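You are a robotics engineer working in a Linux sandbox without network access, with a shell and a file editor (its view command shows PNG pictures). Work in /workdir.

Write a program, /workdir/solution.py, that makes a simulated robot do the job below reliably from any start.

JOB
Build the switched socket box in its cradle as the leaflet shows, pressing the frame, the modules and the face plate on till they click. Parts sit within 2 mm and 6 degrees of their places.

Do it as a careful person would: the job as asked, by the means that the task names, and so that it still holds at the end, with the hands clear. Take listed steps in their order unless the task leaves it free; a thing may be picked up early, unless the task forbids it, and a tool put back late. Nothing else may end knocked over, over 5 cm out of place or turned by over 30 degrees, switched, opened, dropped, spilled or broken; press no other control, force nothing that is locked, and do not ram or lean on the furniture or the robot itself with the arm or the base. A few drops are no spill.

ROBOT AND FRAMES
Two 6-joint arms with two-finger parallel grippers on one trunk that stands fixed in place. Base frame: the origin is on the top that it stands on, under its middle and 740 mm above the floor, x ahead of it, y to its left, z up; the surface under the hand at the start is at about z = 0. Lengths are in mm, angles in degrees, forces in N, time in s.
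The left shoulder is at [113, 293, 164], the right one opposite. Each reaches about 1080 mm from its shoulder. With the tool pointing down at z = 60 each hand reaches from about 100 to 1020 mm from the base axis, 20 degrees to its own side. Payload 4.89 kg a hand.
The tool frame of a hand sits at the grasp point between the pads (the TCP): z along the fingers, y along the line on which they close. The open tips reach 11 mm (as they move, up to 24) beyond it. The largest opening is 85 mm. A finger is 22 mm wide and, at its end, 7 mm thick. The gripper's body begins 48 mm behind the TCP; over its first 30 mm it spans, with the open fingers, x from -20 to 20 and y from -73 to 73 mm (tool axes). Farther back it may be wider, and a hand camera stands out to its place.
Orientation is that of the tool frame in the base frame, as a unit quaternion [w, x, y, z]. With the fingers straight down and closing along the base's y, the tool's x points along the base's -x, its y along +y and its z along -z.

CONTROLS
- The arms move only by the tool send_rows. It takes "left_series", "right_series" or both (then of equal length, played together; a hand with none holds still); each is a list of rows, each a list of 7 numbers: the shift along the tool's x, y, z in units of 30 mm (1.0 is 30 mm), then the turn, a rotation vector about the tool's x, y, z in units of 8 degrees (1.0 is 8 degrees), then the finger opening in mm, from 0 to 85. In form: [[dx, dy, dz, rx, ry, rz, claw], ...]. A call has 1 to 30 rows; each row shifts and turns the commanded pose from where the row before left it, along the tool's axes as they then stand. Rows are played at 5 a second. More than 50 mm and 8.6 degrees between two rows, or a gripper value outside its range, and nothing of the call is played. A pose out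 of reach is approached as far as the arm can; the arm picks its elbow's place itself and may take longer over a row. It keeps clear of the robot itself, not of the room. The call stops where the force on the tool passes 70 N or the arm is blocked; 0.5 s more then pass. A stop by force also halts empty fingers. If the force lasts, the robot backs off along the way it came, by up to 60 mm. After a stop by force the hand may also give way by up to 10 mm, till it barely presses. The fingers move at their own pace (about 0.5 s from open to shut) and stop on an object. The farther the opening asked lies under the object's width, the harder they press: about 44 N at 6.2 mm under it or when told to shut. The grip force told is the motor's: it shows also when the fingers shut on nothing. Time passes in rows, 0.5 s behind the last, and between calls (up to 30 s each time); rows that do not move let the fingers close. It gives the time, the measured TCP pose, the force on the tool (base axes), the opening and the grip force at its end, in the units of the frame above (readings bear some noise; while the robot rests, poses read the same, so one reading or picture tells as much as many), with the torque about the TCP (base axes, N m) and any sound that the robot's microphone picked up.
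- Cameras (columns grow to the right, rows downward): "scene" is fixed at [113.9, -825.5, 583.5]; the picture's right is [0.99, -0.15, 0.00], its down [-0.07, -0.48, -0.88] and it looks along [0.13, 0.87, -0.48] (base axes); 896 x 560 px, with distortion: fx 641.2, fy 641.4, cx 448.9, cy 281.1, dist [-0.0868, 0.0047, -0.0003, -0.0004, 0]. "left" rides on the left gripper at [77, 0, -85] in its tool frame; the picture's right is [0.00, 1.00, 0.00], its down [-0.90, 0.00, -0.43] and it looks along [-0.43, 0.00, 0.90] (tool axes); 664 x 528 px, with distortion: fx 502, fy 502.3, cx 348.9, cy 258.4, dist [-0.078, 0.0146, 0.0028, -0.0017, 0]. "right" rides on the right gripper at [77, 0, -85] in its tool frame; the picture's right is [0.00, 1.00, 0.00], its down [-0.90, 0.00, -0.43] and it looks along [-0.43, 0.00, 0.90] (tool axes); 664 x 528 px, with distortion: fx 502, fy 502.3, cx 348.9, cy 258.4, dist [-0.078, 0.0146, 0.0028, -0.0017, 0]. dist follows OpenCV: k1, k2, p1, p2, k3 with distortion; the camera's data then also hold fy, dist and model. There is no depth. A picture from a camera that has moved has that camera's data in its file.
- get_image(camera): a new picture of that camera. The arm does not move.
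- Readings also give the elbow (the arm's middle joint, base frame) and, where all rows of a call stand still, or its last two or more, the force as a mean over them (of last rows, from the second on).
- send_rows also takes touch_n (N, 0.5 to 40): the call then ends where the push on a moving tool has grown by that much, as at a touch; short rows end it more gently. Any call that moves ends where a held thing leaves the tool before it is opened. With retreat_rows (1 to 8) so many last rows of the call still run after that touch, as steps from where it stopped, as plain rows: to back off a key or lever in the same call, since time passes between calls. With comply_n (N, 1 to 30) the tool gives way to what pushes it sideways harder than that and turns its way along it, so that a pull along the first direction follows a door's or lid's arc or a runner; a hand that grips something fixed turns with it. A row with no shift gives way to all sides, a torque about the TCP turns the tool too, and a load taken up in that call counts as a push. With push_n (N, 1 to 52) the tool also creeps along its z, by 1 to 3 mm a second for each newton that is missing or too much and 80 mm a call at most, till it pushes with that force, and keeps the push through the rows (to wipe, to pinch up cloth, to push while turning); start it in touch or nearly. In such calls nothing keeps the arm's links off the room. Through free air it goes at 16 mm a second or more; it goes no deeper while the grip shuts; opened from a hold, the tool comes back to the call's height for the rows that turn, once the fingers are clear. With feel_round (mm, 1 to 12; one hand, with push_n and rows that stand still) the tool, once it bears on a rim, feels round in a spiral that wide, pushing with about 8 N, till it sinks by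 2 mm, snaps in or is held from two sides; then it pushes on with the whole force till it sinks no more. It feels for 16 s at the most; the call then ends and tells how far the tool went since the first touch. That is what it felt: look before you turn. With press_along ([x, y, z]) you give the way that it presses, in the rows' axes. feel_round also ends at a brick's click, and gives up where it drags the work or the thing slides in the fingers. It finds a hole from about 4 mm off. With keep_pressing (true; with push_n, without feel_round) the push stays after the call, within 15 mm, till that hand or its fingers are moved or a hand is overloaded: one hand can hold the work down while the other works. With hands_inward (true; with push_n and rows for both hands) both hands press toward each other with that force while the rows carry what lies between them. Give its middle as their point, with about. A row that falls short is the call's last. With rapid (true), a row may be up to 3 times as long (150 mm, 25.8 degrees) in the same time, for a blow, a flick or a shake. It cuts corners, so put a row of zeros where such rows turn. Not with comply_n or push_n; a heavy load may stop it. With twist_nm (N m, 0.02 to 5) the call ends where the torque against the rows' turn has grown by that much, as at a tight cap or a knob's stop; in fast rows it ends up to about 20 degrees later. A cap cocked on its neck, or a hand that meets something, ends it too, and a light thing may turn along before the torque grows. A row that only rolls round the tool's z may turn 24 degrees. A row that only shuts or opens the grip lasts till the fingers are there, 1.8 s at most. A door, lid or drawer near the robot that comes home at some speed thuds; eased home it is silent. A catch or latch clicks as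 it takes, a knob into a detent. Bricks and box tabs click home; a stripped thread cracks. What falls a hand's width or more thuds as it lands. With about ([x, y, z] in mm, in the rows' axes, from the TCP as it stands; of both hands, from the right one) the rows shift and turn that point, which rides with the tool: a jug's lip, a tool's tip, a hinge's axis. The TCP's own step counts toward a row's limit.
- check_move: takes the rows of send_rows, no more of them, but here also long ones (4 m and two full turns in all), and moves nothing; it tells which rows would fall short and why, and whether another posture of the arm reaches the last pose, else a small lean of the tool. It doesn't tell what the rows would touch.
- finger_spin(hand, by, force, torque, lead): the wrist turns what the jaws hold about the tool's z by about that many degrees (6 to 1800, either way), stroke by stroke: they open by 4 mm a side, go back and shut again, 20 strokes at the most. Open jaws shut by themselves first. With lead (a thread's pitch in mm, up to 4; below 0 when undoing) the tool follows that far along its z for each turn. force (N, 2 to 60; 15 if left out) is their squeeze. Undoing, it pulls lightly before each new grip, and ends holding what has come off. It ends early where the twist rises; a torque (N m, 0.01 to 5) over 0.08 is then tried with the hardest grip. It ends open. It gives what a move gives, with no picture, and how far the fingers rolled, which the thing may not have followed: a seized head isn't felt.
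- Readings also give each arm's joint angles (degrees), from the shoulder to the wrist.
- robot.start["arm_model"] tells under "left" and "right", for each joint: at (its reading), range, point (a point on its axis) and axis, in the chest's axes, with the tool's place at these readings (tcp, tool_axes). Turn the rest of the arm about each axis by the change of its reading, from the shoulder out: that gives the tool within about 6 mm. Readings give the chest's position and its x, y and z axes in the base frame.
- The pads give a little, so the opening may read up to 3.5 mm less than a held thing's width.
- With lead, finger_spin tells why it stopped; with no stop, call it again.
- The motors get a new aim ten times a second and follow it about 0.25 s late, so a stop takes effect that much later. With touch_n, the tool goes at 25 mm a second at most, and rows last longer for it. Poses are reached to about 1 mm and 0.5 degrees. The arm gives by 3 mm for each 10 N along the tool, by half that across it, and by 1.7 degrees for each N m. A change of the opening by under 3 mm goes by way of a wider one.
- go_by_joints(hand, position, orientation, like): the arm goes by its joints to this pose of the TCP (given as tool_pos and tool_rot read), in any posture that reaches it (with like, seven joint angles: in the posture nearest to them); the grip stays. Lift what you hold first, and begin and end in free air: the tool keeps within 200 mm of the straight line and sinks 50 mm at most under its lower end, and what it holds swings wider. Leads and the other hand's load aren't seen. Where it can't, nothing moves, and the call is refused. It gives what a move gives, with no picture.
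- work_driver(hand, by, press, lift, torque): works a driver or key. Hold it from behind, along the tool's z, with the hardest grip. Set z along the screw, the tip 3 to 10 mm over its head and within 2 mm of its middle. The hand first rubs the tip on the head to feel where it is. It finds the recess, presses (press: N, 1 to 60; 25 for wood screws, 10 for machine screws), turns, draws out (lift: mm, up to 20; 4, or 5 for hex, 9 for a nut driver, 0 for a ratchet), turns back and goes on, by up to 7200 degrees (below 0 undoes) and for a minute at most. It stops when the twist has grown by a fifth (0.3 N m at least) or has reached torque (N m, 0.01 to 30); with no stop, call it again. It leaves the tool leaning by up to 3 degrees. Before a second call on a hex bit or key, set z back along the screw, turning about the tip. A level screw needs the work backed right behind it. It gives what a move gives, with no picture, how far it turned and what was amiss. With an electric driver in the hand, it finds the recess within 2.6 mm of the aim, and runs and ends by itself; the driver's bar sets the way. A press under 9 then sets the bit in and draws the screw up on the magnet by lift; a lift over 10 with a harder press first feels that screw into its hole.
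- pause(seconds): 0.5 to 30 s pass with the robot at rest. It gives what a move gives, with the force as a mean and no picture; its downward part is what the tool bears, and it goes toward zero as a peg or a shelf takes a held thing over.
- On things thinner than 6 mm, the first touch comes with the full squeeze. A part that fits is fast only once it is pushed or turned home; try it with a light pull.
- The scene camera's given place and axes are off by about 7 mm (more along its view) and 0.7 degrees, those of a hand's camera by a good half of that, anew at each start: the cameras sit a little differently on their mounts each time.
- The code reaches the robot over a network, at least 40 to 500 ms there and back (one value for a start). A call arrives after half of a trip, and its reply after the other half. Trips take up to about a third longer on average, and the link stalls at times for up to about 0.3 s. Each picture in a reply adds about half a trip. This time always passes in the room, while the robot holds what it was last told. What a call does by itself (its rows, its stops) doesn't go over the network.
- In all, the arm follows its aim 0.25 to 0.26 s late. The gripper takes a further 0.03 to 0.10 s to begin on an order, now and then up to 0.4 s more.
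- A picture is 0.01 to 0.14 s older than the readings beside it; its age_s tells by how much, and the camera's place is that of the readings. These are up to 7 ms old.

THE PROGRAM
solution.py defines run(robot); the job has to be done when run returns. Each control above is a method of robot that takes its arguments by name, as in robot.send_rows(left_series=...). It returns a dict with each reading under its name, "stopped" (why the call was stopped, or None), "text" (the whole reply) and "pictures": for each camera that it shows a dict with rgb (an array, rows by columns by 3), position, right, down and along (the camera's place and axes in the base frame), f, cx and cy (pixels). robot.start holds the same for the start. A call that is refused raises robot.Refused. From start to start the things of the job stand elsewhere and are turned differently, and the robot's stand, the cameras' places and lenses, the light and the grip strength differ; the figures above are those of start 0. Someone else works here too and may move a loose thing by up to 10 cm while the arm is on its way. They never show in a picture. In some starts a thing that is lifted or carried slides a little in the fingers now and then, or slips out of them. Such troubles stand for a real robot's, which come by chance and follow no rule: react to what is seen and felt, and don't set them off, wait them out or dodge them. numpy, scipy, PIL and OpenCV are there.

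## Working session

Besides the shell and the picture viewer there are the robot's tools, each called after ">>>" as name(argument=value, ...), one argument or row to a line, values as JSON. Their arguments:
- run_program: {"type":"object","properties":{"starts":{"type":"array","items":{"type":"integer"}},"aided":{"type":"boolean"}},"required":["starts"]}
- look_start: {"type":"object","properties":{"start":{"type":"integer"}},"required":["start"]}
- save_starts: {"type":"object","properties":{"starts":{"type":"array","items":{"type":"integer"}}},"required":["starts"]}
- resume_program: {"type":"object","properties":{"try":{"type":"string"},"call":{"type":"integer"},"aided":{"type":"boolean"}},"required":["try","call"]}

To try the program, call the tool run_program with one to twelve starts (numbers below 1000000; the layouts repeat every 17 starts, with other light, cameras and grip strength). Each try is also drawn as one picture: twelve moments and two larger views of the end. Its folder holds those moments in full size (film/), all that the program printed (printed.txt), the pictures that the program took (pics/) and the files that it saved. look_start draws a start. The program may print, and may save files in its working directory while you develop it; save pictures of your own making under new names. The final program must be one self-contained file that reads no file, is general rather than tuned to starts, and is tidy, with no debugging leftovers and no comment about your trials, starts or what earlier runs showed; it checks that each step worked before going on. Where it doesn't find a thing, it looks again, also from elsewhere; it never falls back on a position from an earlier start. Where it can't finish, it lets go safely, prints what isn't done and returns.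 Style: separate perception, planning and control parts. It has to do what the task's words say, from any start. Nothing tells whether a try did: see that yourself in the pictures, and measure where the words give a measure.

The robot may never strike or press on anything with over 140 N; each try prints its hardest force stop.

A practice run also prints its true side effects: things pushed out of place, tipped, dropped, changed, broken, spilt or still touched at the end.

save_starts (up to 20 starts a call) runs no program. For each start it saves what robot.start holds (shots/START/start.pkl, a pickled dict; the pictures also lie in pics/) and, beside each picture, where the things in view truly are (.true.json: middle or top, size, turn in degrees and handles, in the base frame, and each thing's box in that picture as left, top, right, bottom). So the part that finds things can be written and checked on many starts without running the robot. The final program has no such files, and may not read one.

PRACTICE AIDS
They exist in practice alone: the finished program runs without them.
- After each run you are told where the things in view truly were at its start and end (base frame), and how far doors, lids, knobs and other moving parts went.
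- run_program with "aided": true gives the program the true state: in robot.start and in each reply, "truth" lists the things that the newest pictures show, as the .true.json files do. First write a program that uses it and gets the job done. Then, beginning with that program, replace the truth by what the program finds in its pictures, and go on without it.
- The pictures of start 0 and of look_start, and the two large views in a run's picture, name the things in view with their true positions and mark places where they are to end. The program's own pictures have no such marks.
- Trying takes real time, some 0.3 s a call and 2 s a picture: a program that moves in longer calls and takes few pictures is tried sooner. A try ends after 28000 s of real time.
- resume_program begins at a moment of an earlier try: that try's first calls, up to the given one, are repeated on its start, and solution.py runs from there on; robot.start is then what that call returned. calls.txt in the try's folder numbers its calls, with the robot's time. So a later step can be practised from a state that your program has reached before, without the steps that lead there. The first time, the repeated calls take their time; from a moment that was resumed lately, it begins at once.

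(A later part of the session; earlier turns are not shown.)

```bash
cd /workdir; ls; ls dev dev/src runs; wc -l dev/src/*.py; ls runs/012_start2 | head -30
```

```text
dev
pics
runs
shots
solution.py
start0
dev:
base0.py
build.py
cal.pkl
cal0.npy
cal0.pkl
cal0.py
cal1.pkl
debug.py
dims.py
dims2.py
exp1.py
geo0.py
lib.py
mont.py
probe.py
prof.py
show1.py
show2.py
src
stub.py
sub.py
t1.py
t2.py
t3.py
t4.py
t5.py
tk.py
tk2.py
two.sh
v1.py
v10.py
v11.py
v12.py
v13.py
v14.py
v15.py
v2.py
v3.py
v4.py
v5.py
v6.py
v7.py
v8.py
v9.py

dev/src:
00_head.py
10_shapes.py
15_parts.py
20_view.py
22_colour.py
25_bench.py
30_kin.py
35_grasp.py
40_control.py
45_hands.py
50_job.py

runs:
002_start0
003_start0
004_start5
005_start5
006_start5
007_start17
007_start27
008_start27
009_start18
009_start21
009_start23
009_start26
009_start28
009_start29
009_start32
009_start33
009_start44
010_start5
011_start2
011_start5
012_start2
  101 dev/src/00_head.py
  121 dev/src/10_shapes.py
  131 dev/src/15_parts.py
  182 dev/src/20_view.py
  351 dev/src/22_colour.py
  149 dev/src/25_bench.py
  276 dev/src/30_kin.py
  143 dev/src/35_grasp.py
   78 dev/src/40_control.py
  214 dev/src/45_hands.py
  174 dev/src/50_job.py
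 1920 total
calls.txt
film
film.png
log.txt
pics
printed.txt
solution.py
views.pkl
```

```bash
cd /workdir/dev/src; cat 00_head.py 10_shapes.py 15_parts.py
```

```text
"""Builds the switched socket box in its cradle, step by step as the leaflet shows.

Parts of the program: frames and shapes, perception, planning, control, the job.
Lengths are in mm and angles in degrees; a pose is a 4 x 4 matrix in the robot's base frame.
"""
import itertools
from dataclasses import dataclass, replace
from functools import cached_property, lru_cache

import cv2
import numpy as np
from scipy.spatial import ConvexHull
from scipy.spatial.distance import cdist
from scipy.spatial.transform import Rotation

# ======================================================================================
# Frames
# ======================================================================================

UP = np.array([0.0, 0.0, 1.0])


def pose(rotation=None, position=(0.0, 0.0, 0.0)):
    matrix = np.eye(4)
    if rotation is not None:
        matrix[:3, :3] = rotation
    matrix[:3, 3] = position
    return matrix


def shift(x=0.0, y=0.0, z=0.0):
    return pose(None, (x, y, z))


def turn(axis, degrees):
    """A turn about "x", "y" or "z"."""
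    cos, sin = np.cos(np.radians(degrees)), np.sin(np.radians(degrees))
    i, j = {"x": (1, 2), "y": (2, 0), "z": (0, 1)}[axis]
    matrix = np.eye(4)
    matrix[i, i], matrix[i, j], matrix[j, i], matrix[j, j] = cos, -sin, sin, cos
    return matrix


def twist(vector):
    """The pose of a shift (first three numbers) and a rotation vector in degrees (last three)."""
    return pose(cv2.Rodrigues(np.radians(np.asarray(vector[3:6], float)))[0], vector[:3])


def untwist(matrix):
    spin = (matrix[(2, 0, 1), (1, 2, 0)] - matrix[(1, 2, 0), (2, 0, 1)]) / 2
    sine, cosine = np.linalg.norm(spin), (np.trace(matrix[:3, :3]) - 1.0) / 2
    if cosine < -0.9:
        return np.concatenate([matrix[:3, 3], Rotation.from_matrix(matrix[:3, :3]).as_rotvec(degrees=True)])
    return np.concatenate([matrix[:3, 3], spin * np.degrees(np.arctan2(sine, cosine)) / max(sine, 1e-12)])


def inverse(matrix):
    return pose(matrix[:3, :3].T, -matrix[:3, :3].T @ matrix[:3, 3])


def apply(matrix, points):
    return np.asarray(points, float) @ matrix[:3, :3].T + matrix[:3, 3]


def unit(vectors):
    return vectors / np.maximum(np.linalg.norm(vectors, axis=-1, keepdims=True), 1e-9)


def gap(first, second):
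    """Distance and angle between two poses."""
    vector = untwist(inverse(first) @ second)
    return np.linalg.norm(vector[:3]), np.linalg.norm(vector[3:])


def blend(first, second, share):
    return first @ twist(untwist(inverse(first) @ second) * share)


def wrap(degrees):
    return (degrees + 180.0) % 360.0 - 180.0


def heading(vector):
    return np.degrees(np.arctan2(vector[1], vector[0]))


def angle_between(first, second):
    return np.degrees(np.arccos(np.clip(unit(first) @ unit(second), -1.0, 1.0)))


def swing(start, end):
    """The smallest rotation that takes one direction to another."""
    axis = unit(np.cross(start, end))
    return twist(np.r_[0.0, 0.0, 0.0, axis * angle_between(start, end)])


def turned_in_place(matrix, rotation):
    return pose(rotation[:3, :3] @ matrix[:3, :3], matrix[:3, 3])


TOOL_DOWN = turn("y", 180.0)


# ======================================================================================
# Shapes
# ======================================================================================

MAT, WOOD, BROWN, WHITE, GREY, DARK, RED, GREEN, BRASS, UNKNOWN = range(10)


def box(xs, ys, zs):
    """The corners of a box; a single number stands for minus to plus that number."""
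    return np.array(list(itertools.product(*[(-span, span) if np.isscalar(span) else span for span in (xs, ys, zs)])), float)


def bevelled(x, y, zs, bevel):
    """The corners of a box whose top edges are cut off."""
    return np.vstack([box(x, y, (zs[0], zs[1] - bevel)), box(x - bevel, y - bevel, (zs[1] - bevel, zs[1]))])


def slab(outline, ys):
    """An outline in x and z, drawn out along y."""
    return np.array([(x, y, z) for x, z in outline for y in ys], float)


def circle(x, y, radius):
    angles = np.radians(np.arange(22.5, 360.0, 45.0))
    return np.c_[x + 1.05 * radius * np.cos(angles), y + 1.05 * radius * np.sin(angles)]


def disc(x, y, radius, zs):
    return np.array([(*point, z) for point in circle(x, y, radius) for z in zs])


def mirrored(solids, axis):
    """The solids together with their mirror images across x = 0 (axis 0) or y = 0 (axis 1)."""
    return solids + [(points * np.where(np.arange(3) == axis, -1.0, 1.0), material) for points, material in solids]


class Shape:
    """A rigid thing made of convex solids, each given by its corners and its material."""

    def __init__(self, solids, spacing=2.0):
        self.solids, self.spacing = solids, spacing
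        self.corners = np.vstack([points for points, _ in solids])
        self.low, self.high = self.corners.min(axis=0), self.corners.max(axis=0)
        self.middle, self.half = (self.low + self.high) / 2, (self.high - self.low) / 2
        self.hulls = [ConvexHull(points) for points, _ in solids]
        planes = [hull.equations[np.unique(hull.equations.round(4) + 0.0, axis=0, return_index=True)[1]] for hull in self.hulls]
        self.planes = np.vstack(planes)
        self.plane_solid = np.repeat(np.arange(len(solids)), [len(faces) for faces in planes])
        self.first_plane = np.searchsorted(self.plane_solid, np.arange(len(solids)))
        self.materials = np.array([material for _, material in solids])

    def cast(self, origins, rays):
        """Where rays first meet the shape: distance (infinite for a miss), material and face normal."""
        slopes = rays @ self.planes[:, :3].T + 1e-9
        distances = -(origins @ self.planes[:, :3].T + self.planes[:, 3]) / slopes
        entries = np.where(slopes < 0.0, distances, -np.inf)
        enter = np.maximum.reduceat(entries, self.first_plane, axis=1)
        leave = np.minimum.reduceat(np.where(slopes > 0.0, distances, np.inf), self.first_plane, axis=1)
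        enter[(enter > leave) | (enter < 0.0)] = np.inf
        solid = enter.argmin(axis=1)
        face = np.where(self.plane_solid == solid[:, None], entries, -np.inf).argmax(axis=1)
        return enter.min(axis=1), self.materials[solid], self.planes[face, :3]

    @cached_property
    def edges(self):
        """Points along the solids' edges, with the direction of each."""
        points, directions = [], []
        for hull in self.hulls:
            for face, corner in itertools.product(range(len(hull.simplices)), range(3)):
                other = hull.neighbors[face, corner]
                start, end = hull.points[np.delete(hull.simplices[face], corner)]
                length = np.linalg.norm(end - start)
                if other > face and length > 1.2 and hull.equations[face, :3] @ hull.equations[other, :3] < 0.99:
                    count = max(int(length / self.spacing), 1)
                    points.append(start + (np.arange(count)[:, None] + 0.5) / count * (end - start))
                    directions.append(np.tile((end - start) / length, (count, 1)))
        return np.vstack(points), np.vstack(directions)

    @cached_property
    def skin(self):
        """Points spread over the outside, with the area that each stands for as a vector along its normal, and materials."""
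        counts = np.ceil(2 * self.half / self.spacing).astype(int)
        steps = 2 * self.half / counts
        points, areas, materials = [], [], []
        for axis, sign in itertools.product(range(3), (-1.0, 1.0)):
            outward = sign * np.eye(3)[axis]
            spans = [[self.middle[i] + sign * (self.half[i] + 1.0)] if i == axis else
                     self.low[i] + (np.arange(counts[i]) + 0.5) * steps[i] for i in range(3)]
            origins = np.array(list(itertools.product(*spans)))
            distances, found, _ = self.cast(origins, np.tile(-outward, (len(origins), 1)))
            hit = np.isfinite(distances)
            points.append(origins[hit] - distances[hit, None] * outward)
            areas.append(np.tile(outward * steps.prod() / steps[axis], (hit.sum(), 1)))
            materials.append(found[hit])
        order = np.random.default_rng(0).permutation(sum(map(len, points)))
        return np.vstack(points)[order], np.vstack(areas)[order], np.concatenate(materials)[order]

    def sample(self, count):
        """At most so many points of the skin, which together stand for all of it."""
        points, areas, materials = self.skin
        return points[:count], areas[:count] * max(len(points) / count, 1.0), materials[:count]


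def cast(scene, origin, rays):
    """Where rays first meet a scene, a list of (shape, pose): distance, material, normal and place in the list."""
    distances, materials = np.full(len(rays), np.inf), np.full(len(rays), MAT)
    normals, owners = np.tile(UP, (len(rays), 1)), np.full(len(rays), -1)
    for owner, (shape, placed) in enumerate(scene):
        start, local = apply(inverse(placed), origin), rays @ placed[:3, :3] + 1e-9
        lows, highs = (shape.low - start) / local, (shape.high - start) / local
        enter, leave = np.minimum(lows, highs).max(axis=1), np.maximum(lows, highs).min(axis=1)
        near = np.flatnonzero((enter <= leave) & (leave > 0.0) & (enter < distances))
        if len(near):
            distance, material, normal = shape.cast(start, local[near])
            first = distance < distances[near]
            hit = near[first]
            distances[hit], materials[hit], owners[hit] = distance[first], material[first], owner
            normals[hit] = normal[first] @ placed[:3, :3].T
    return distances, materials, normals, owners


# ======================================================================================
# The kit. Each thing's frame lies in the middle of its underside, with z up.
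# ======================================================================================

def shell_shape():
    """The back shell; its notched wall is at -y."""
    front = (-30.0, -27.6)
    half = [box((57.6, 60.0), 30.0, (0.0, 30.0)),
            slab([(36.0, 0.0), (60.0, 0.0), (60.0, 30.0), (37.5, 30.0), (36.0, 28.5)], front),
            box((20.0, 36.0), front, (0.0, 12.0)),
            box((46.6, 57.6), 12.0, (0.0, 30.0)),
            np.vstack([disc(51.0, 0.0, 2.7, (30.0, 33.0)), disc(51.0, 0.0, 1.0, (36.5,))]),
            box((18.2, 18.9), (-7.0, 11.0), (0.0, 5.3))]
    whole = [box(60.0, 30.0, (0.0, 2.5)), box(60.0, (27.6, 30.0), (0.0, 30.0)),
             slab([(-20.0, 0.0), (20.0, 0.0), (20.0, 28.5), (18.5, 30.0), (-18.5, 30.0), (-20.0, 28.5)], front),
             box(18.9, (-7.0, -6.3), (0.0, 5.3)), box(18.9, (10.3, 11.0), (0.0, 5.3))]
    return Shape(mirrored([(points, WHITE) for points in half], 0) + [(points, WHITE) for points in whole], 2.5)


def board_shape():
    """The work board with the cradle, the empty nests and the frame's stand, in the shell's frame."""
    cradle = [(box((40.0, 70.5), (30.8, 40.5), (0.0, 8.5)), BROWN), (box((60.8, 70.5), (15.0, 40.5), (0.0, 8.5)), BROWN)]
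    nests = [box((x - 14.5, x + 14.5), (-40.0, 6.0), (0.0, 5.0)) for x in (111.0, 158.0, 205.0, 252.0)]
    nests += [box((x - 16.5, x + 16.5), (-33.5, -14.5), (0.0, 5.0)) for x in (-186.0, -243.0)]
    stand = box((-241.0, -139.0), (49.0, 91.0), (0.0, 10.0))
    return Shape([(box(280.0, (-60.0, 150.0), (-BOARD_THICKNESS, 0.0)), WOOD)] + mirrored(mirrored(cradle, 0), 1)
                 + [(points, BROWN) for points in nests + [stand]], 8.0)


def terminal_shape():
    screws = [(disc(x, y, 2.15, (13.0, 15.05)), BRASS) for x in (-10.0, 0.0, 10.0) for y in (-3.05, 3.05)]
    holes = [(slab(circle(x, 6.5, 2.0), (-6.95, 6.95)), BROWN) for x in (-10.0, 0.0, 10.0)]
    return Shape([(bevelled(16.85, 6.85, (0.2, 15.0), 1.2), GREEN)] + screws + holes, 1.5)


def entry_shape():
    flange = slab([(-8.8, 0.0), (8.8, 0.0), (10.95, 2.1), (10.95, 17.8), (-10.95, 17.8), (-10.95, 2.1)], (1.85, 4.2))
    return Shape(mirrored([(flange, DARK)], 1) + [(box(7.6, 1.85, (0.0, 17.8)), DARK)], 1.2)


def frame_shape():
    def rail(inner, outer, length):
        return np.vstack([box((inner, outer), length, (0.0, 5.6)), box((inner + 1.2, outer), length, (5.6, 6.8))])

    ends = mirrored([(rail(42.5, 56.55, 26.5), GREY)], 0)
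    sides = mirrored([(rail(17.4, 26.5, 56.55)[:, (1, 0, 2)], GREY)], 1)
    bars = [(np.vstack([box((x - 1.5, x + 1.5), 20.0, (0.0, 5.6)), box((x - 0.4, x + 0.4), 20.0, (6.7, 6.8))]), GREY)
            for x in (-22.0, 0.0, 22.0)]
    return Shape(ends + sides + bars, 2.5)


def module_shape(face):
    return Shape([(bevelled(10.6, 19.95, (17.9, 27.1), 1.2), WHITE), (box(8.5, 17.2, (0.2, 17.9)), DARK)] + face, 1.5)


def plate_shape():
    def rim(inner, outer, length):
        return [np.vstack([box((inner, outer), length, (13.0, 14.1)), box((inner, outer - 0.9), length - 0.9, (14.1, 15.0))]),
                box((outer - 2.55, outer), length, (0.0, 14.1))]

    ends = [(points, WHITE) for points in rim(44.5, 59.95, 30.0)]
    sides = [(points[:, (1, 0, 2)], WHITE) for points in rim(20.65, 30.0, 59.95)]
    return Shape(mirrored(ends, 0) + mirrored(sides, 1), 2.5)


@dataclass(eq=False)
class Kind:
    """A kind of part. It looks the same after a half turn about z and is fitted with the fingers closing along its y."""
    name: str
    shape: Shape
    grip_zone: np.ndarray = None    # the box on whose sides the pads bear
    grip_depth: float = 0.0         # how far the finger tips go below the top of that box
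    lead_in: float = 0.0            # the height over its seat at which the part meets the box
    entered: float = 0.0            # below this height over its seat it has found its way in
    press_opening: float = 0.0      # the opening at which the finger tips can press on it
    snaps: bool = False
    upright_bonus: float = 0.03

    @cached_property
    def rests(self):
        """The poses in which the part lies still on a level surface, with its middle over the origin."""
        hull, poses = ConvexHull(self.shape.corners), []
        for plane in hull.equations:
            corners = self.shape.corners[np.abs(self.shape.corners @ plane[:3] + plane[3]) < 0.2]
            lying = swing(plane[:3], -UP) if plane[2] < 0.999 else turn("x", 180.0)
            lying = shift(*-apply(lying, self.shape.middle)[:2], -plane[3]) @ lying
            steady = ConvexHull(apply(lying, corners)[:, :2]).equations[:, 2].max() < -2.5
            if steady and not any(np.allclose(np.abs(other[2, :3]), np.abs(lying[2, :3]), atol=0.2)
                                  and abs(other[2, 2] - lying[2, 2]) < 0.5 for other in poses):
                poses.append(lying)
        return sorted(poses, key=lambda lying: -lying[2, 2])


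BOARD_THICKNESS = 9.0
BOARD = board_shape()
LEAFLET = Shape([(slab([(-2.0, 0.0), (193.0, 0.0), (186.0, 268.0), (-2.0, 3.0)], (-213.0, 213.0)), UNKNOWN)])
ROCKER = [(bevelled(7.9, 15.5, (26.0, 29.9), 1.2), RED)]
SLOTS = mirrored([(box(4.0, (5.3, 7.6), (26.0, 27.15)), DARK), (disc(0.0, 9.35, 2.8, (26.0, 27.15)), DARK)], 1)
MODULE_CAP = box(10.6, 20.0, (18.0, 27.0))

SHELL = Kind("back shell", shell_shape())
TERMINAL = Kind("terminal block", terminal_shape(), box(17.0, 7.0, (0.0, 15.0)), 8.5, 3.0, 1.5)
ENTRY = Kind("cord entry", entry_shape(), box(11.0, 4.4, (0.0, 18.0)), 9.0, 18.0, 4.0, upright_bonus=0.08)
FRAME = Kind("frame", frame_shape(), box(56.5, 26.5, (0.0, 7.0)), 5.0, 6.5, 2.2, 39.0, True, upright_bonus=0.2)
SWITCH = Kind("switch", module_shape(ROCKER), MODULE_CAP, 6.8, 18.0, 13.5, 34.0, True)
OUTLET = Kind("outlet", module_shape(SLOTS), MODULE_CAP, 6.8, 18.0, 13.5, 28.0, True)
PLATE = Kind("face plate", plate_shape(), box(60.0, 30.0, (0.0, 15.0)), 10.0, 8.0, 2.2, 44.0, True)
MODULES = (SWITCH, OUTLET)

# The leaflet's steps in their order: each part with its seat in the shell's frame.
LEAFLET_STEPS = [(TERMINAL, shift(0.0, 2.0, 2.5)),
                 (ENTRY, shift(-28.0, -28.8, 12.0)), (ENTRY, shift(28.0, -28.8, 12.0)),
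                 (FRAME, shift(0.0, 0.0, 30.0)),
                 (SWITCH, shift(-11.0, 0.0, 19.0)), (SWITCH, shift(11.0, 0.0, 19.0)),
                 (OUTLET, shift(-33.0, 0.0, 19.0)), (OUTLET, shift(33.0, 0.0, 19.0)),
                 (PLATE, shift(0.0, 0.0, 30.0))]


def on_board(placed):
    """The pose made level and set on the board's top."""
    return shift(*placed[:2, 3], BOARD_THICKNESS) @ turn("z", heading(placed[:3, 0]))


@lru_cache(maxsize=None)
def box_shape(steps):
    """The shell with the parts of these steps in it."""
    parts = [(apply(seat, points), material) for kind, seat in (LEAFLET_STEPS[step] for step in steps)
             for points, material in kind.shape.solids]
    return Shape(SHELL.shape.solids + parts, 3.0)
```

```bash
cd /workdir/dev/src; cat 20_view.py 25_bench.py
```

```text
# ======================================================================================
# Perception: pictures and edges
# ======================================================================================

LOOKS = np.array([[75, 108, 88], [150, 122, 80], [110, 76, 48], [205, 205, 205], [125, 130, 140],
                  [40, 40, 42], [185, 48, 42], [45, 112, 55], [205, 160, 70], [60, 60, 60]], float)


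def stated_pose(picture):
    left, _, right = np.linalg.svd(np.array([picture["right"], picture["down"], picture["along"]]).T)
    return pose(left @ right, picture["position"])


@lru_cache(maxsize=None)
def finger_shape(opening):
    """What hides the scene from a hand's own camera, in the tool frame."""
    tip, inner = tip_depth(opening), opening / 2
    pad = box(11.3, (inner - 0.2, inner + 7.0), (tip - 39.0, tip + 0.3))
    bracket = box(12.0, (inner + 2.0, inner + 15.0), (tip - 45.0, tip - 4.0))
    links = np.vstack([box(20.0, (inner - 3.0, inner + 26.0), (tip - 60.0, tip - 33.0)), box(20.0, (10.0, 50.0 + 0.35 * opening), (-70.0, -45.0))])
    return Shape(mirrored([(pad, UNKNOWN), (bracket, UNKNOWN), (links, UNKNOWN)], 1))


class View:
    """A picture from a hand's camera, with the place from which it was taken."""

    def __init__(self, picture, tool, mount, opening):
        self.rgb = cv2.GaussianBlur(picture["rgb"][..., :3].astype(np.float32), (0, 0), 0.7)
        self.size = np.array(self.rgb.shape[1::-1])
        self.focal = np.array([picture["f"], picture.get("fy", picture["f"])])
        self.centre = np.array([picture["cx"], picture["cy"]])
        self.distortion = np.array(picture.get("dist", np.zeros(5)), float)
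        self.tool, self.pose = tool, tool @ mount
        self.fingers = (finger_shape(round(opening)), tool)
        self.fits = None

    @property
    def origin(self):
        return self.pose[:3, 3]

    def pixels(self, local):
        """The pixels of points given in the camera's frame."""
        depth = np.maximum(local[..., 2], 1.0)
        x, y = np.clip(local[..., 0] / depth, -1.5, 1.5), np.clip(local[..., 1] / depth, -1.5, 1.5)
        k1, k2, p1, p2, k3 = self.distortion
        square = x * x + y * y
        gain = 1.0 + square * (k1 + square * (k2 + square * k3))
        bent = [x * gain + 2 * p1 * x * y + p2 * (square + 2 * x * x), y * gain + p1 * (square + 2 * y * y) + 2 * p2 * x * y]
        return np.stack(bent, axis=-1) * self.focal + self.centre

    def project(self, points):
        return self.pixels(apply(inverse(self.pose), points))

    def rays(self, pixels):
        matrix = np.array([[self.focal[0], 0.0, self.centre[0]], [0.0, self.focal[1], self.centre[1]], [0.0, 0.0, 1.0]])
        flat = cv2.undistortPoints(np.asarray(pixels, float).reshape(-1, 1, 2), matrix, self.distortion).reshape(-1, 2)
        return unit(np.c_[flat, np.ones(len(flat))]) @ self.pose[:3, :3].T

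    def on_level(self, pixels, height):
        """Where the rays of pixels come down to a height."""
        rays = self.rays(pixels)
        return self.origin + rays * (height - self.origin[2]) / np.minimum(rays[:, 2:], -0.05)

    def inside(self, pixels, border=3.0):
        return np.all((pixels > border) & (pixels < self.size - 1 - border), axis=-1)

    def colours(self, pixels):
        pixels = pixels.astype(np.float32)
        return cv2.remap(self.rgb, pixels[..., 0], pixels[..., 1], cv2.INTER_LINEAR, borderMode=cv2.BORDER_REPLICATE)


class Contour:
    """The edges of a shape that should show in a view, and where they are found in it."""

    def __init__(self, view, shape, placed, scene):
        self.view = view
        points, directions = shape.edges
        world = apply(placed, points)
        pixels = view.project(world)
        tangents = unit(view.project(apply(placed, points + 0.1 * directions)) - pixels)
        normals = tangents[:, ::-1] * (-1.0, 1.0)
        shown = np.flatnonzero(view.inside(pixels))
        expected = np.zeros((len(shown), 3))
        if len(shown):
            ranges = np.linalg.norm(world[shown] - view.origin, axis=1)
            everything = [(shape, placed), view.fingers, *scene]
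            sides = [cast(everything, view.origin, view.rays(pixels[shown] + side * normals[shown])) for side in (-1.2, 1.2)]
            distances, materials, faces, owners = (np.array(column) for column in zip(*sides))
            offsets = np.minimum(distances, 5000.0) - ranges
            own = ((owners == 0) & (np.abs(offsets) < 2.5)).any(axis=0) & (offsets > -2.5).all(axis=0)
            shades = (0.75 + 0.25 * faces[..., 2]) * np.where((offsets > 3.0) & (owners == 0), 0.8, 1.0)
            looks = LOOKS[materials] * shades[..., None]
            expected = looks[1] - looks[0]
            distinct = np.linalg.norm(expected, axis=1) > 0.12 * np.linalg.norm(looks, axis=2).max(axis=0)
            kept = own & distinct & (materials != UNKNOWN).all(axis=0)
            shown, expected = shown[kept], expected[kept]
        self.points, self.normals, self.expected = points[shown], normals[shown], unit(expected)
        self.found, self.weights = pixels[shown], np.zeros(len(shown))

    def search(self, placed, reach):
        """Looks across each edge, so many pixels far, for the best change of colour."""
        if not len(self.points):
            return
        pixels = self.view.project(apply(placed, self.points))
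        steps = np.arange(-reach - 1.5, reach + 1.6, 0.5)
        lines = pixels[:, None] + self.normals[:, None] * steps[:, None]
        along = self.normals[:, None, ::-1] * (-1.0, 1.0)
        profiles = sum(self.view.colours(lines + side * along) for side in (-1.5, 0.0, 1.5)) / 3
        changes, steps = profiles[:, 2:] - profiles[:, :-2], steps[1:-1]
        strength = np.linalg.norm(changes, axis=2)
        agreement = 0.6 + 0.4 * (unit(changes) * self.expected[:, None]).sum(axis=2)
        peaks = np.zeros_like(strength)
        peaks[:, 1:-1] = (strength[:, 1:-1] >= strength[:, :-2]) & (strength[:, 1:-1] > strength[:, 2:])
        merits = peaks * np.sqrt(strength) * agreement * np.exp(-0.5 * (steps / reach) ** 2)
        rows, best = np.arange(len(pixels)), np.clip(merits.argmax(axis=1), 1, len(steps) - 2)
        before, peak, after = (strength[rows, best + i] for i in (-1, 0, 1))
        offsets = steps[best] + 0.25 * np.clip((before - after) / np.minimum(before - 2 * peak + after, -1e-6), -1.0, 1.0)
        brightness = profiles[rows, best + 1].mean(axis=1)
        self.found = pixels + self.normals * offsets[:, None]
        self.weights = peaks[rows, best] * agreement[rows, best] * np.clip((peak - 1.0) / (3.0 + 0.07 * brightness), 0.0, 1.0)

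    def misses(self, to_camera):
        """How many pixels each edge lies off what was found, with the shape at a pose in the camera's frame."""
        return ((self.view.pixels(apply(to_camera, self.points)) - self.found) * self.normals).sum(axis=1)


def solve(misses, weights, start, priors, tolerance, rounds=3):
    """Robust least squares: the values for which the weighted misses (pixels) and the priors (sigmas) are smallest."""
    values = np.array(start, float)
    for _ in range(rounds):
        errors, pulls = misses(values), priors(values)
        nudged = values + 0.01 * np.eye(len(values))
        slopes = np.array([misses(other) - errors for other in nudged]).T / 0.01
        prior_slopes = np.array([priors(other) - pulls for other in nudged]).T / 0.01
        step = np.zeros(len(values))
        for _ in range(4):
            trust = weights / (1.0 + ((errors + slopes @ step) / tolerance) ** 2) ** 2 / (2.0 * tolerance) ** 2
            information = slopes.T @ (slopes * trust[:, None]) + prior_slopes.T @ prior_slopes
            step = -np.linalg.solve(information, slopes.T @ (trust * errors) + prior_slopes.T @ pulls)
        values += step
    return values


def fit_edges(views, shape, placed, scene, prior, sigmas, reaches=(6.0, 4.0, 2.5, 1.5), frame=None):
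    """The pose at which a shape's edges match the views. The prior's sigmas hold along the axes of the given frame."""
    pivot = pose(None if frame is None else frame[:3, :3], apply(prior, shape.middle))
    local = inverse(pivot) @ prior
    values = untwist(inverse(pivot) @ placed @ inverse(local))
    for reach in reaches:
        contours = [Contour(view, shape, placed, scene) for view in views]
        for contour in contours:
            contour.search(placed, reach)
        cameras = [inverse(view.pose) @ pivot for view in views]

        def misses(vector):
            moved = twist(vector) @ local
            return np.concatenate([contour.misses(camera @ moved) for contour, camera in zip(contours, cameras)])

        weights = np.concatenate([contour.weights for contour in contours])
        values = solve(misses, weights, values, lambda vector: vector / sigmas, reach / 2.0, 2)
        placed = pivot @ twist(values) @ local
    return placed, float((weights * (np.abs(misses(values)) < 1.0)).sum() / max(len(weights), 20))


def calibrate(views, shape, poses, scene, mount):
    """The camera's true pose in the tool frame and the pose of a shape on the board, from its pose as each view shows it."""
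    placed, values = on_board(poses[0]), np.zeros(12)
    sigmas = np.array([5.0, 5.0, 5.0, 0.25, 0.25, 0.2, 20.0, 20.0, 0.05, 0.03, 0.03, 10.0])
    for tolerance in (30.0, 8.0, 2.0, 1.0, 0.7):
        contours = [Contour(view, shape, seen, scene) for view, seen in zip(views, poses)]
        for contour, seen in zip(contours, poses):
            contour.search(seen, 2.0)

        def misses(vector):
            camera, moved = mount @ twist(vector[:6]), placed @ twist(vector[6:])
            return np.concatenate([contour.misses(inverse(contour.view.tool @ camera) @ moved) for contour in contours])

        weights = np.concatenate([contour.weights for contour in contours])
        values = solve(misses, weights, values, lambda vector: vector / sigmas, tolerance)
    return mount @ twist(values[:6]), placed @ twist(values[6:]), float((weights * (np.abs(misses(values)) < 1.0)).mean())


# ======================================================================================
# Perception: what is known about the bench
# ======================================================================================

AS_SEEN = np.array([2.0, 2.0, 0.7, 0.7, 0.7, 3.0])
AS_TAKEN = np.array([1.2, 1.2, 0.5, 0.4, 0.5, 0.7])
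STILL_IN_FINGERS = np.array([0.15, 0.15, 0.1, 0.1, 0.2, 0.1])
SLID_IN_FINGERS = np.array([3.0, 0.7, 3.0, 0.7, 6.0, 0.7])
SLIDES = [(0.0, 0.0, 0.0), (0.0, 3.0, 0.0), (0.0, 6.0, 0.0), (3.0, 0.0, 0.0), (-3.0, 0.0, 0.0), (0.0, 1.5, 8.0), (0.0, 1.5, -8.0)]
SHELL_PLAY = np.array([1.5, 1.5, 0.2, 0.05, 0.05, 0.7])
NEAR_SEAT = np.array([1.5, 1.5, 2.0, 3.0, 3.0, 3.0])
OVER_SEAT = np.array([2.0, 2.0, 3.5, 7.0, 7.0, 4.0])
SEATED, ENTERED, ASTRAY = range(3)
TRUNK = [((0.0, 0.0, 0.0), (0.0, 0.0, 50.0), 50.0),
         ((22.0, 0.0, 68.0), (-80.0, 0.0, 68.0), 35.0),
         ((0.0, 0.0, 50.0), (-200.0, 0.0, 1000.0), 30.0)]


@dataclass
class Hold:
    """A part in the fingers: its pose in the tool frame and its width between the pads."""
    kind: Kind
    pose: np.ndarray
    width: float
    seen: bool = False


def same_place(first, second):
    """Whether the middle of one of two parts lies within the other."""
    return any(np.all(np.abs(apply(inverse(one.pose), other.middle) - one.kind.shape.middle) < one.kind.shape.half + 5.0)
               for one, other in ((first, second), (second, first)))


class Bench:
    """Where the fixed things stand, which steps are done, where the loose parts lie and where some were lost."""

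    def __init__(self, feet):
        self.shell = self.board = self.leaflet = None
        self.done, self.loose, self.hints = set(), [], []
        columns = TRUNK + [((*foot[:2], 0.0), (*foot[:2], 170.0), 85.0) for foot in feet]
        self.robot = Shape([(np.vstack([disc(x, y, radius, (z, z + radius)) for x, y, z in ends]), UNKNOWN)
                            for *ends, radius in columns])

    @property
    def box(self):
        return box_shape(tuple(sorted(self.done)))

    def kinds_left(self):
        return list(dict.fromkeys(kind for step, (kind, _) in enumerate(LEAFLET_STEPS) if step not in self.done))

    def seat(self, step):
        return self.shell @ LEAFLET_STEPS[step][1]

    def surroundings(self):
        things = [(BOARD, self.board), (self.robot, np.eye(4)), (LEAFLET, self.leaflet)]
        return [(shape, placed) for shape, placed in things if placed is not None]

    def scene(self):
        """Everything but the loose parts, as shapes with their poses."""
        return self.surroundings() + ([] if self.shell is None else [(self.box, self.shell)])

    def full_scene(self, but=None):
        return self.scene() + [(part.kind.shape, part.pose) for part in self.loose if part is not but]

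    def on_table(self, spot):
        before_leaflet = self.leaflet is None or apply(inverse(self.leaflet), spot)[0] < 170.0
        return spot[0] > -70.0 and abs(spot[1]) < 650.0 and before_leaflet

    def forget(self, part):
        self.loose = [other for other in self.loose if not same_place(other, part)]

    def note(self, part):
        """Enters a loose part, in the place of whatever was thought to lie there."""
        part.failures = max(other.failures for other in self.loose + [part] if same_place(other, part))
        self.forget(part)
        self.loose.append(part)

    def likeliest(self, kind):
        """The most promising loose part of a kind; failing that, a module that lies so that its kind is hard to tell."""
        parts = ([part for part in self.loose if part.kind is kind]
                 or [part for part in self.loose if kind in MODULES and part.kind in MODULES and part.tilt > 45.0])
        return max(parts, key=lambda part: part.clarity + 0.2 * (part.tilt < 45.0) - part.failures, default=None)

    def take_in(self, view):
        """Brings the list of loose parts up to date with a view."""
        evidence = Evidence(view, self.scene())
        for part in self.loose:
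            if view.inside(view.project(part.middle)):
                colours, share = agreement(evidence, part.kind.shape, part.pose)
                if share > 0.5 and colours < -0.1:
                    self.forget(part)
        for part in find_parts(view, self.scene(), self.kinds_left(), self.on_table):
            if all(part.clarity > other.clarity for other in self.loose if same_place(other, part)):
                self.note(part)

    def examine(self, views, part):
        """Replaces a sighting by what close views show at its place."""
        for view in views:
            self.take_in(view)
        self.forget(part)
        seen = scrutinise([Evidence(view, self.full_scene()) for view in views], part.middle, self.kinds_left())
        if seen is not None and seen.merit > 0.65:
            self.note(replace(seen, inspected=True, failures=part.failures))
        else:
            self.hints.append(part.middle)

    def track_part(self, view, part):
        """Corrects a loose part's pose by a view; tells whether it still lies there."""
        seen = measure([Evidence(view, self.full_scene(part))], part.kind, part.pose, AS_SEEN)
        if seen.colours > 0.0 and seen.edges > 0.3:
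            part.pose = seen.pose
        return part.pose is seen.pose

    def track_shell(self, view, others=()):
        """Follows the shell within its play in the cradle."""
        placed, edges = fit_edges([view], self.box, self.shell, [*self.surroundings(), *others], on_board(self.shell), SHELL_PLAY)
        if edges > 0.4:
            self.shell = placed

    def track_hold(self, view, hold):
        """Follows how a part sits in the fingers: as it was taken or last seen, unless it has clearly slid."""
        shape, scene, expected = hold.kind.shape, self.scene(), view.tool @ hold.pose
        sigmas, reaches = (STILL_IN_FINGERS, (2.0, 1.5)) if hold.seen else (AS_TAKEN, (6.0, 4.0, 2.5, 1.5))
        placed, edges = fit_edges([view], shape, expected, scene, expected, sigmas, reaches, view.tool)
        pads = view.tool @ shift(z=tip_depth(hold.width) - 4.0)
        starts = [pads @ shift(x, 0.0, z) @ turn("y", pitch) @ inverse(pads) @ expected for x, z, pitch in SLIDES]
        slid, quality = max((fit_edges([view], shape, start, scene, expected, SLID_IN_FINGERS, (7.0, 3.0, 1.5), view.tool)
                             for start in starts), key=lambda fit: fit[1])
        if quality > edges + 0.12:
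            placed, edges = slid, quality
        if edges > 0.3:
            hold.pose, hold.seen = inverse(view.tool) @ placed, True

    def state_of(self, views, step):
        """Whether the views show a step's part in its seat, on its way into it, or not there."""
        kind, seat = LEAFLET_STEPS[step][0], self.seat(step)
        scene = self.surroundings() + [(box_shape(tuple(sorted(self.done - {step}))), self.shell)]
        evidences = [Evidence(view, scene) for view in views]
        seen = measure(evidences, kind, seat, NEAR_SEAT)
        for share in (0.25, 0.6, 0.9):
            higher = measure(evidences, kind, shift(z=share * kind.lead_in) @ seat, OVER_SEAT)
            seen = higher if higher.merit > seen.merit + 0.05 else seen
        offset = untwist(inverse(seat @ shift(*kind.shape.middle)) @ seen.pose @ shift(*kind.shape.middle))
        sideways, tilt = np.hypot(*offset[:2]), np.hypot(*offset[3:5])
        if seen.colours < -0.1 or seen.edges < 0.3 or sideways > 3.0 or tilt > 15.0 or abs(offset[5]) > 7.0:
            return ASTRAY
        return SEATED if np.linalg.norm(offset[:3]) < 1.9 and offset[2] < 1.2 and tilt < 4.5 else ENTERED
```

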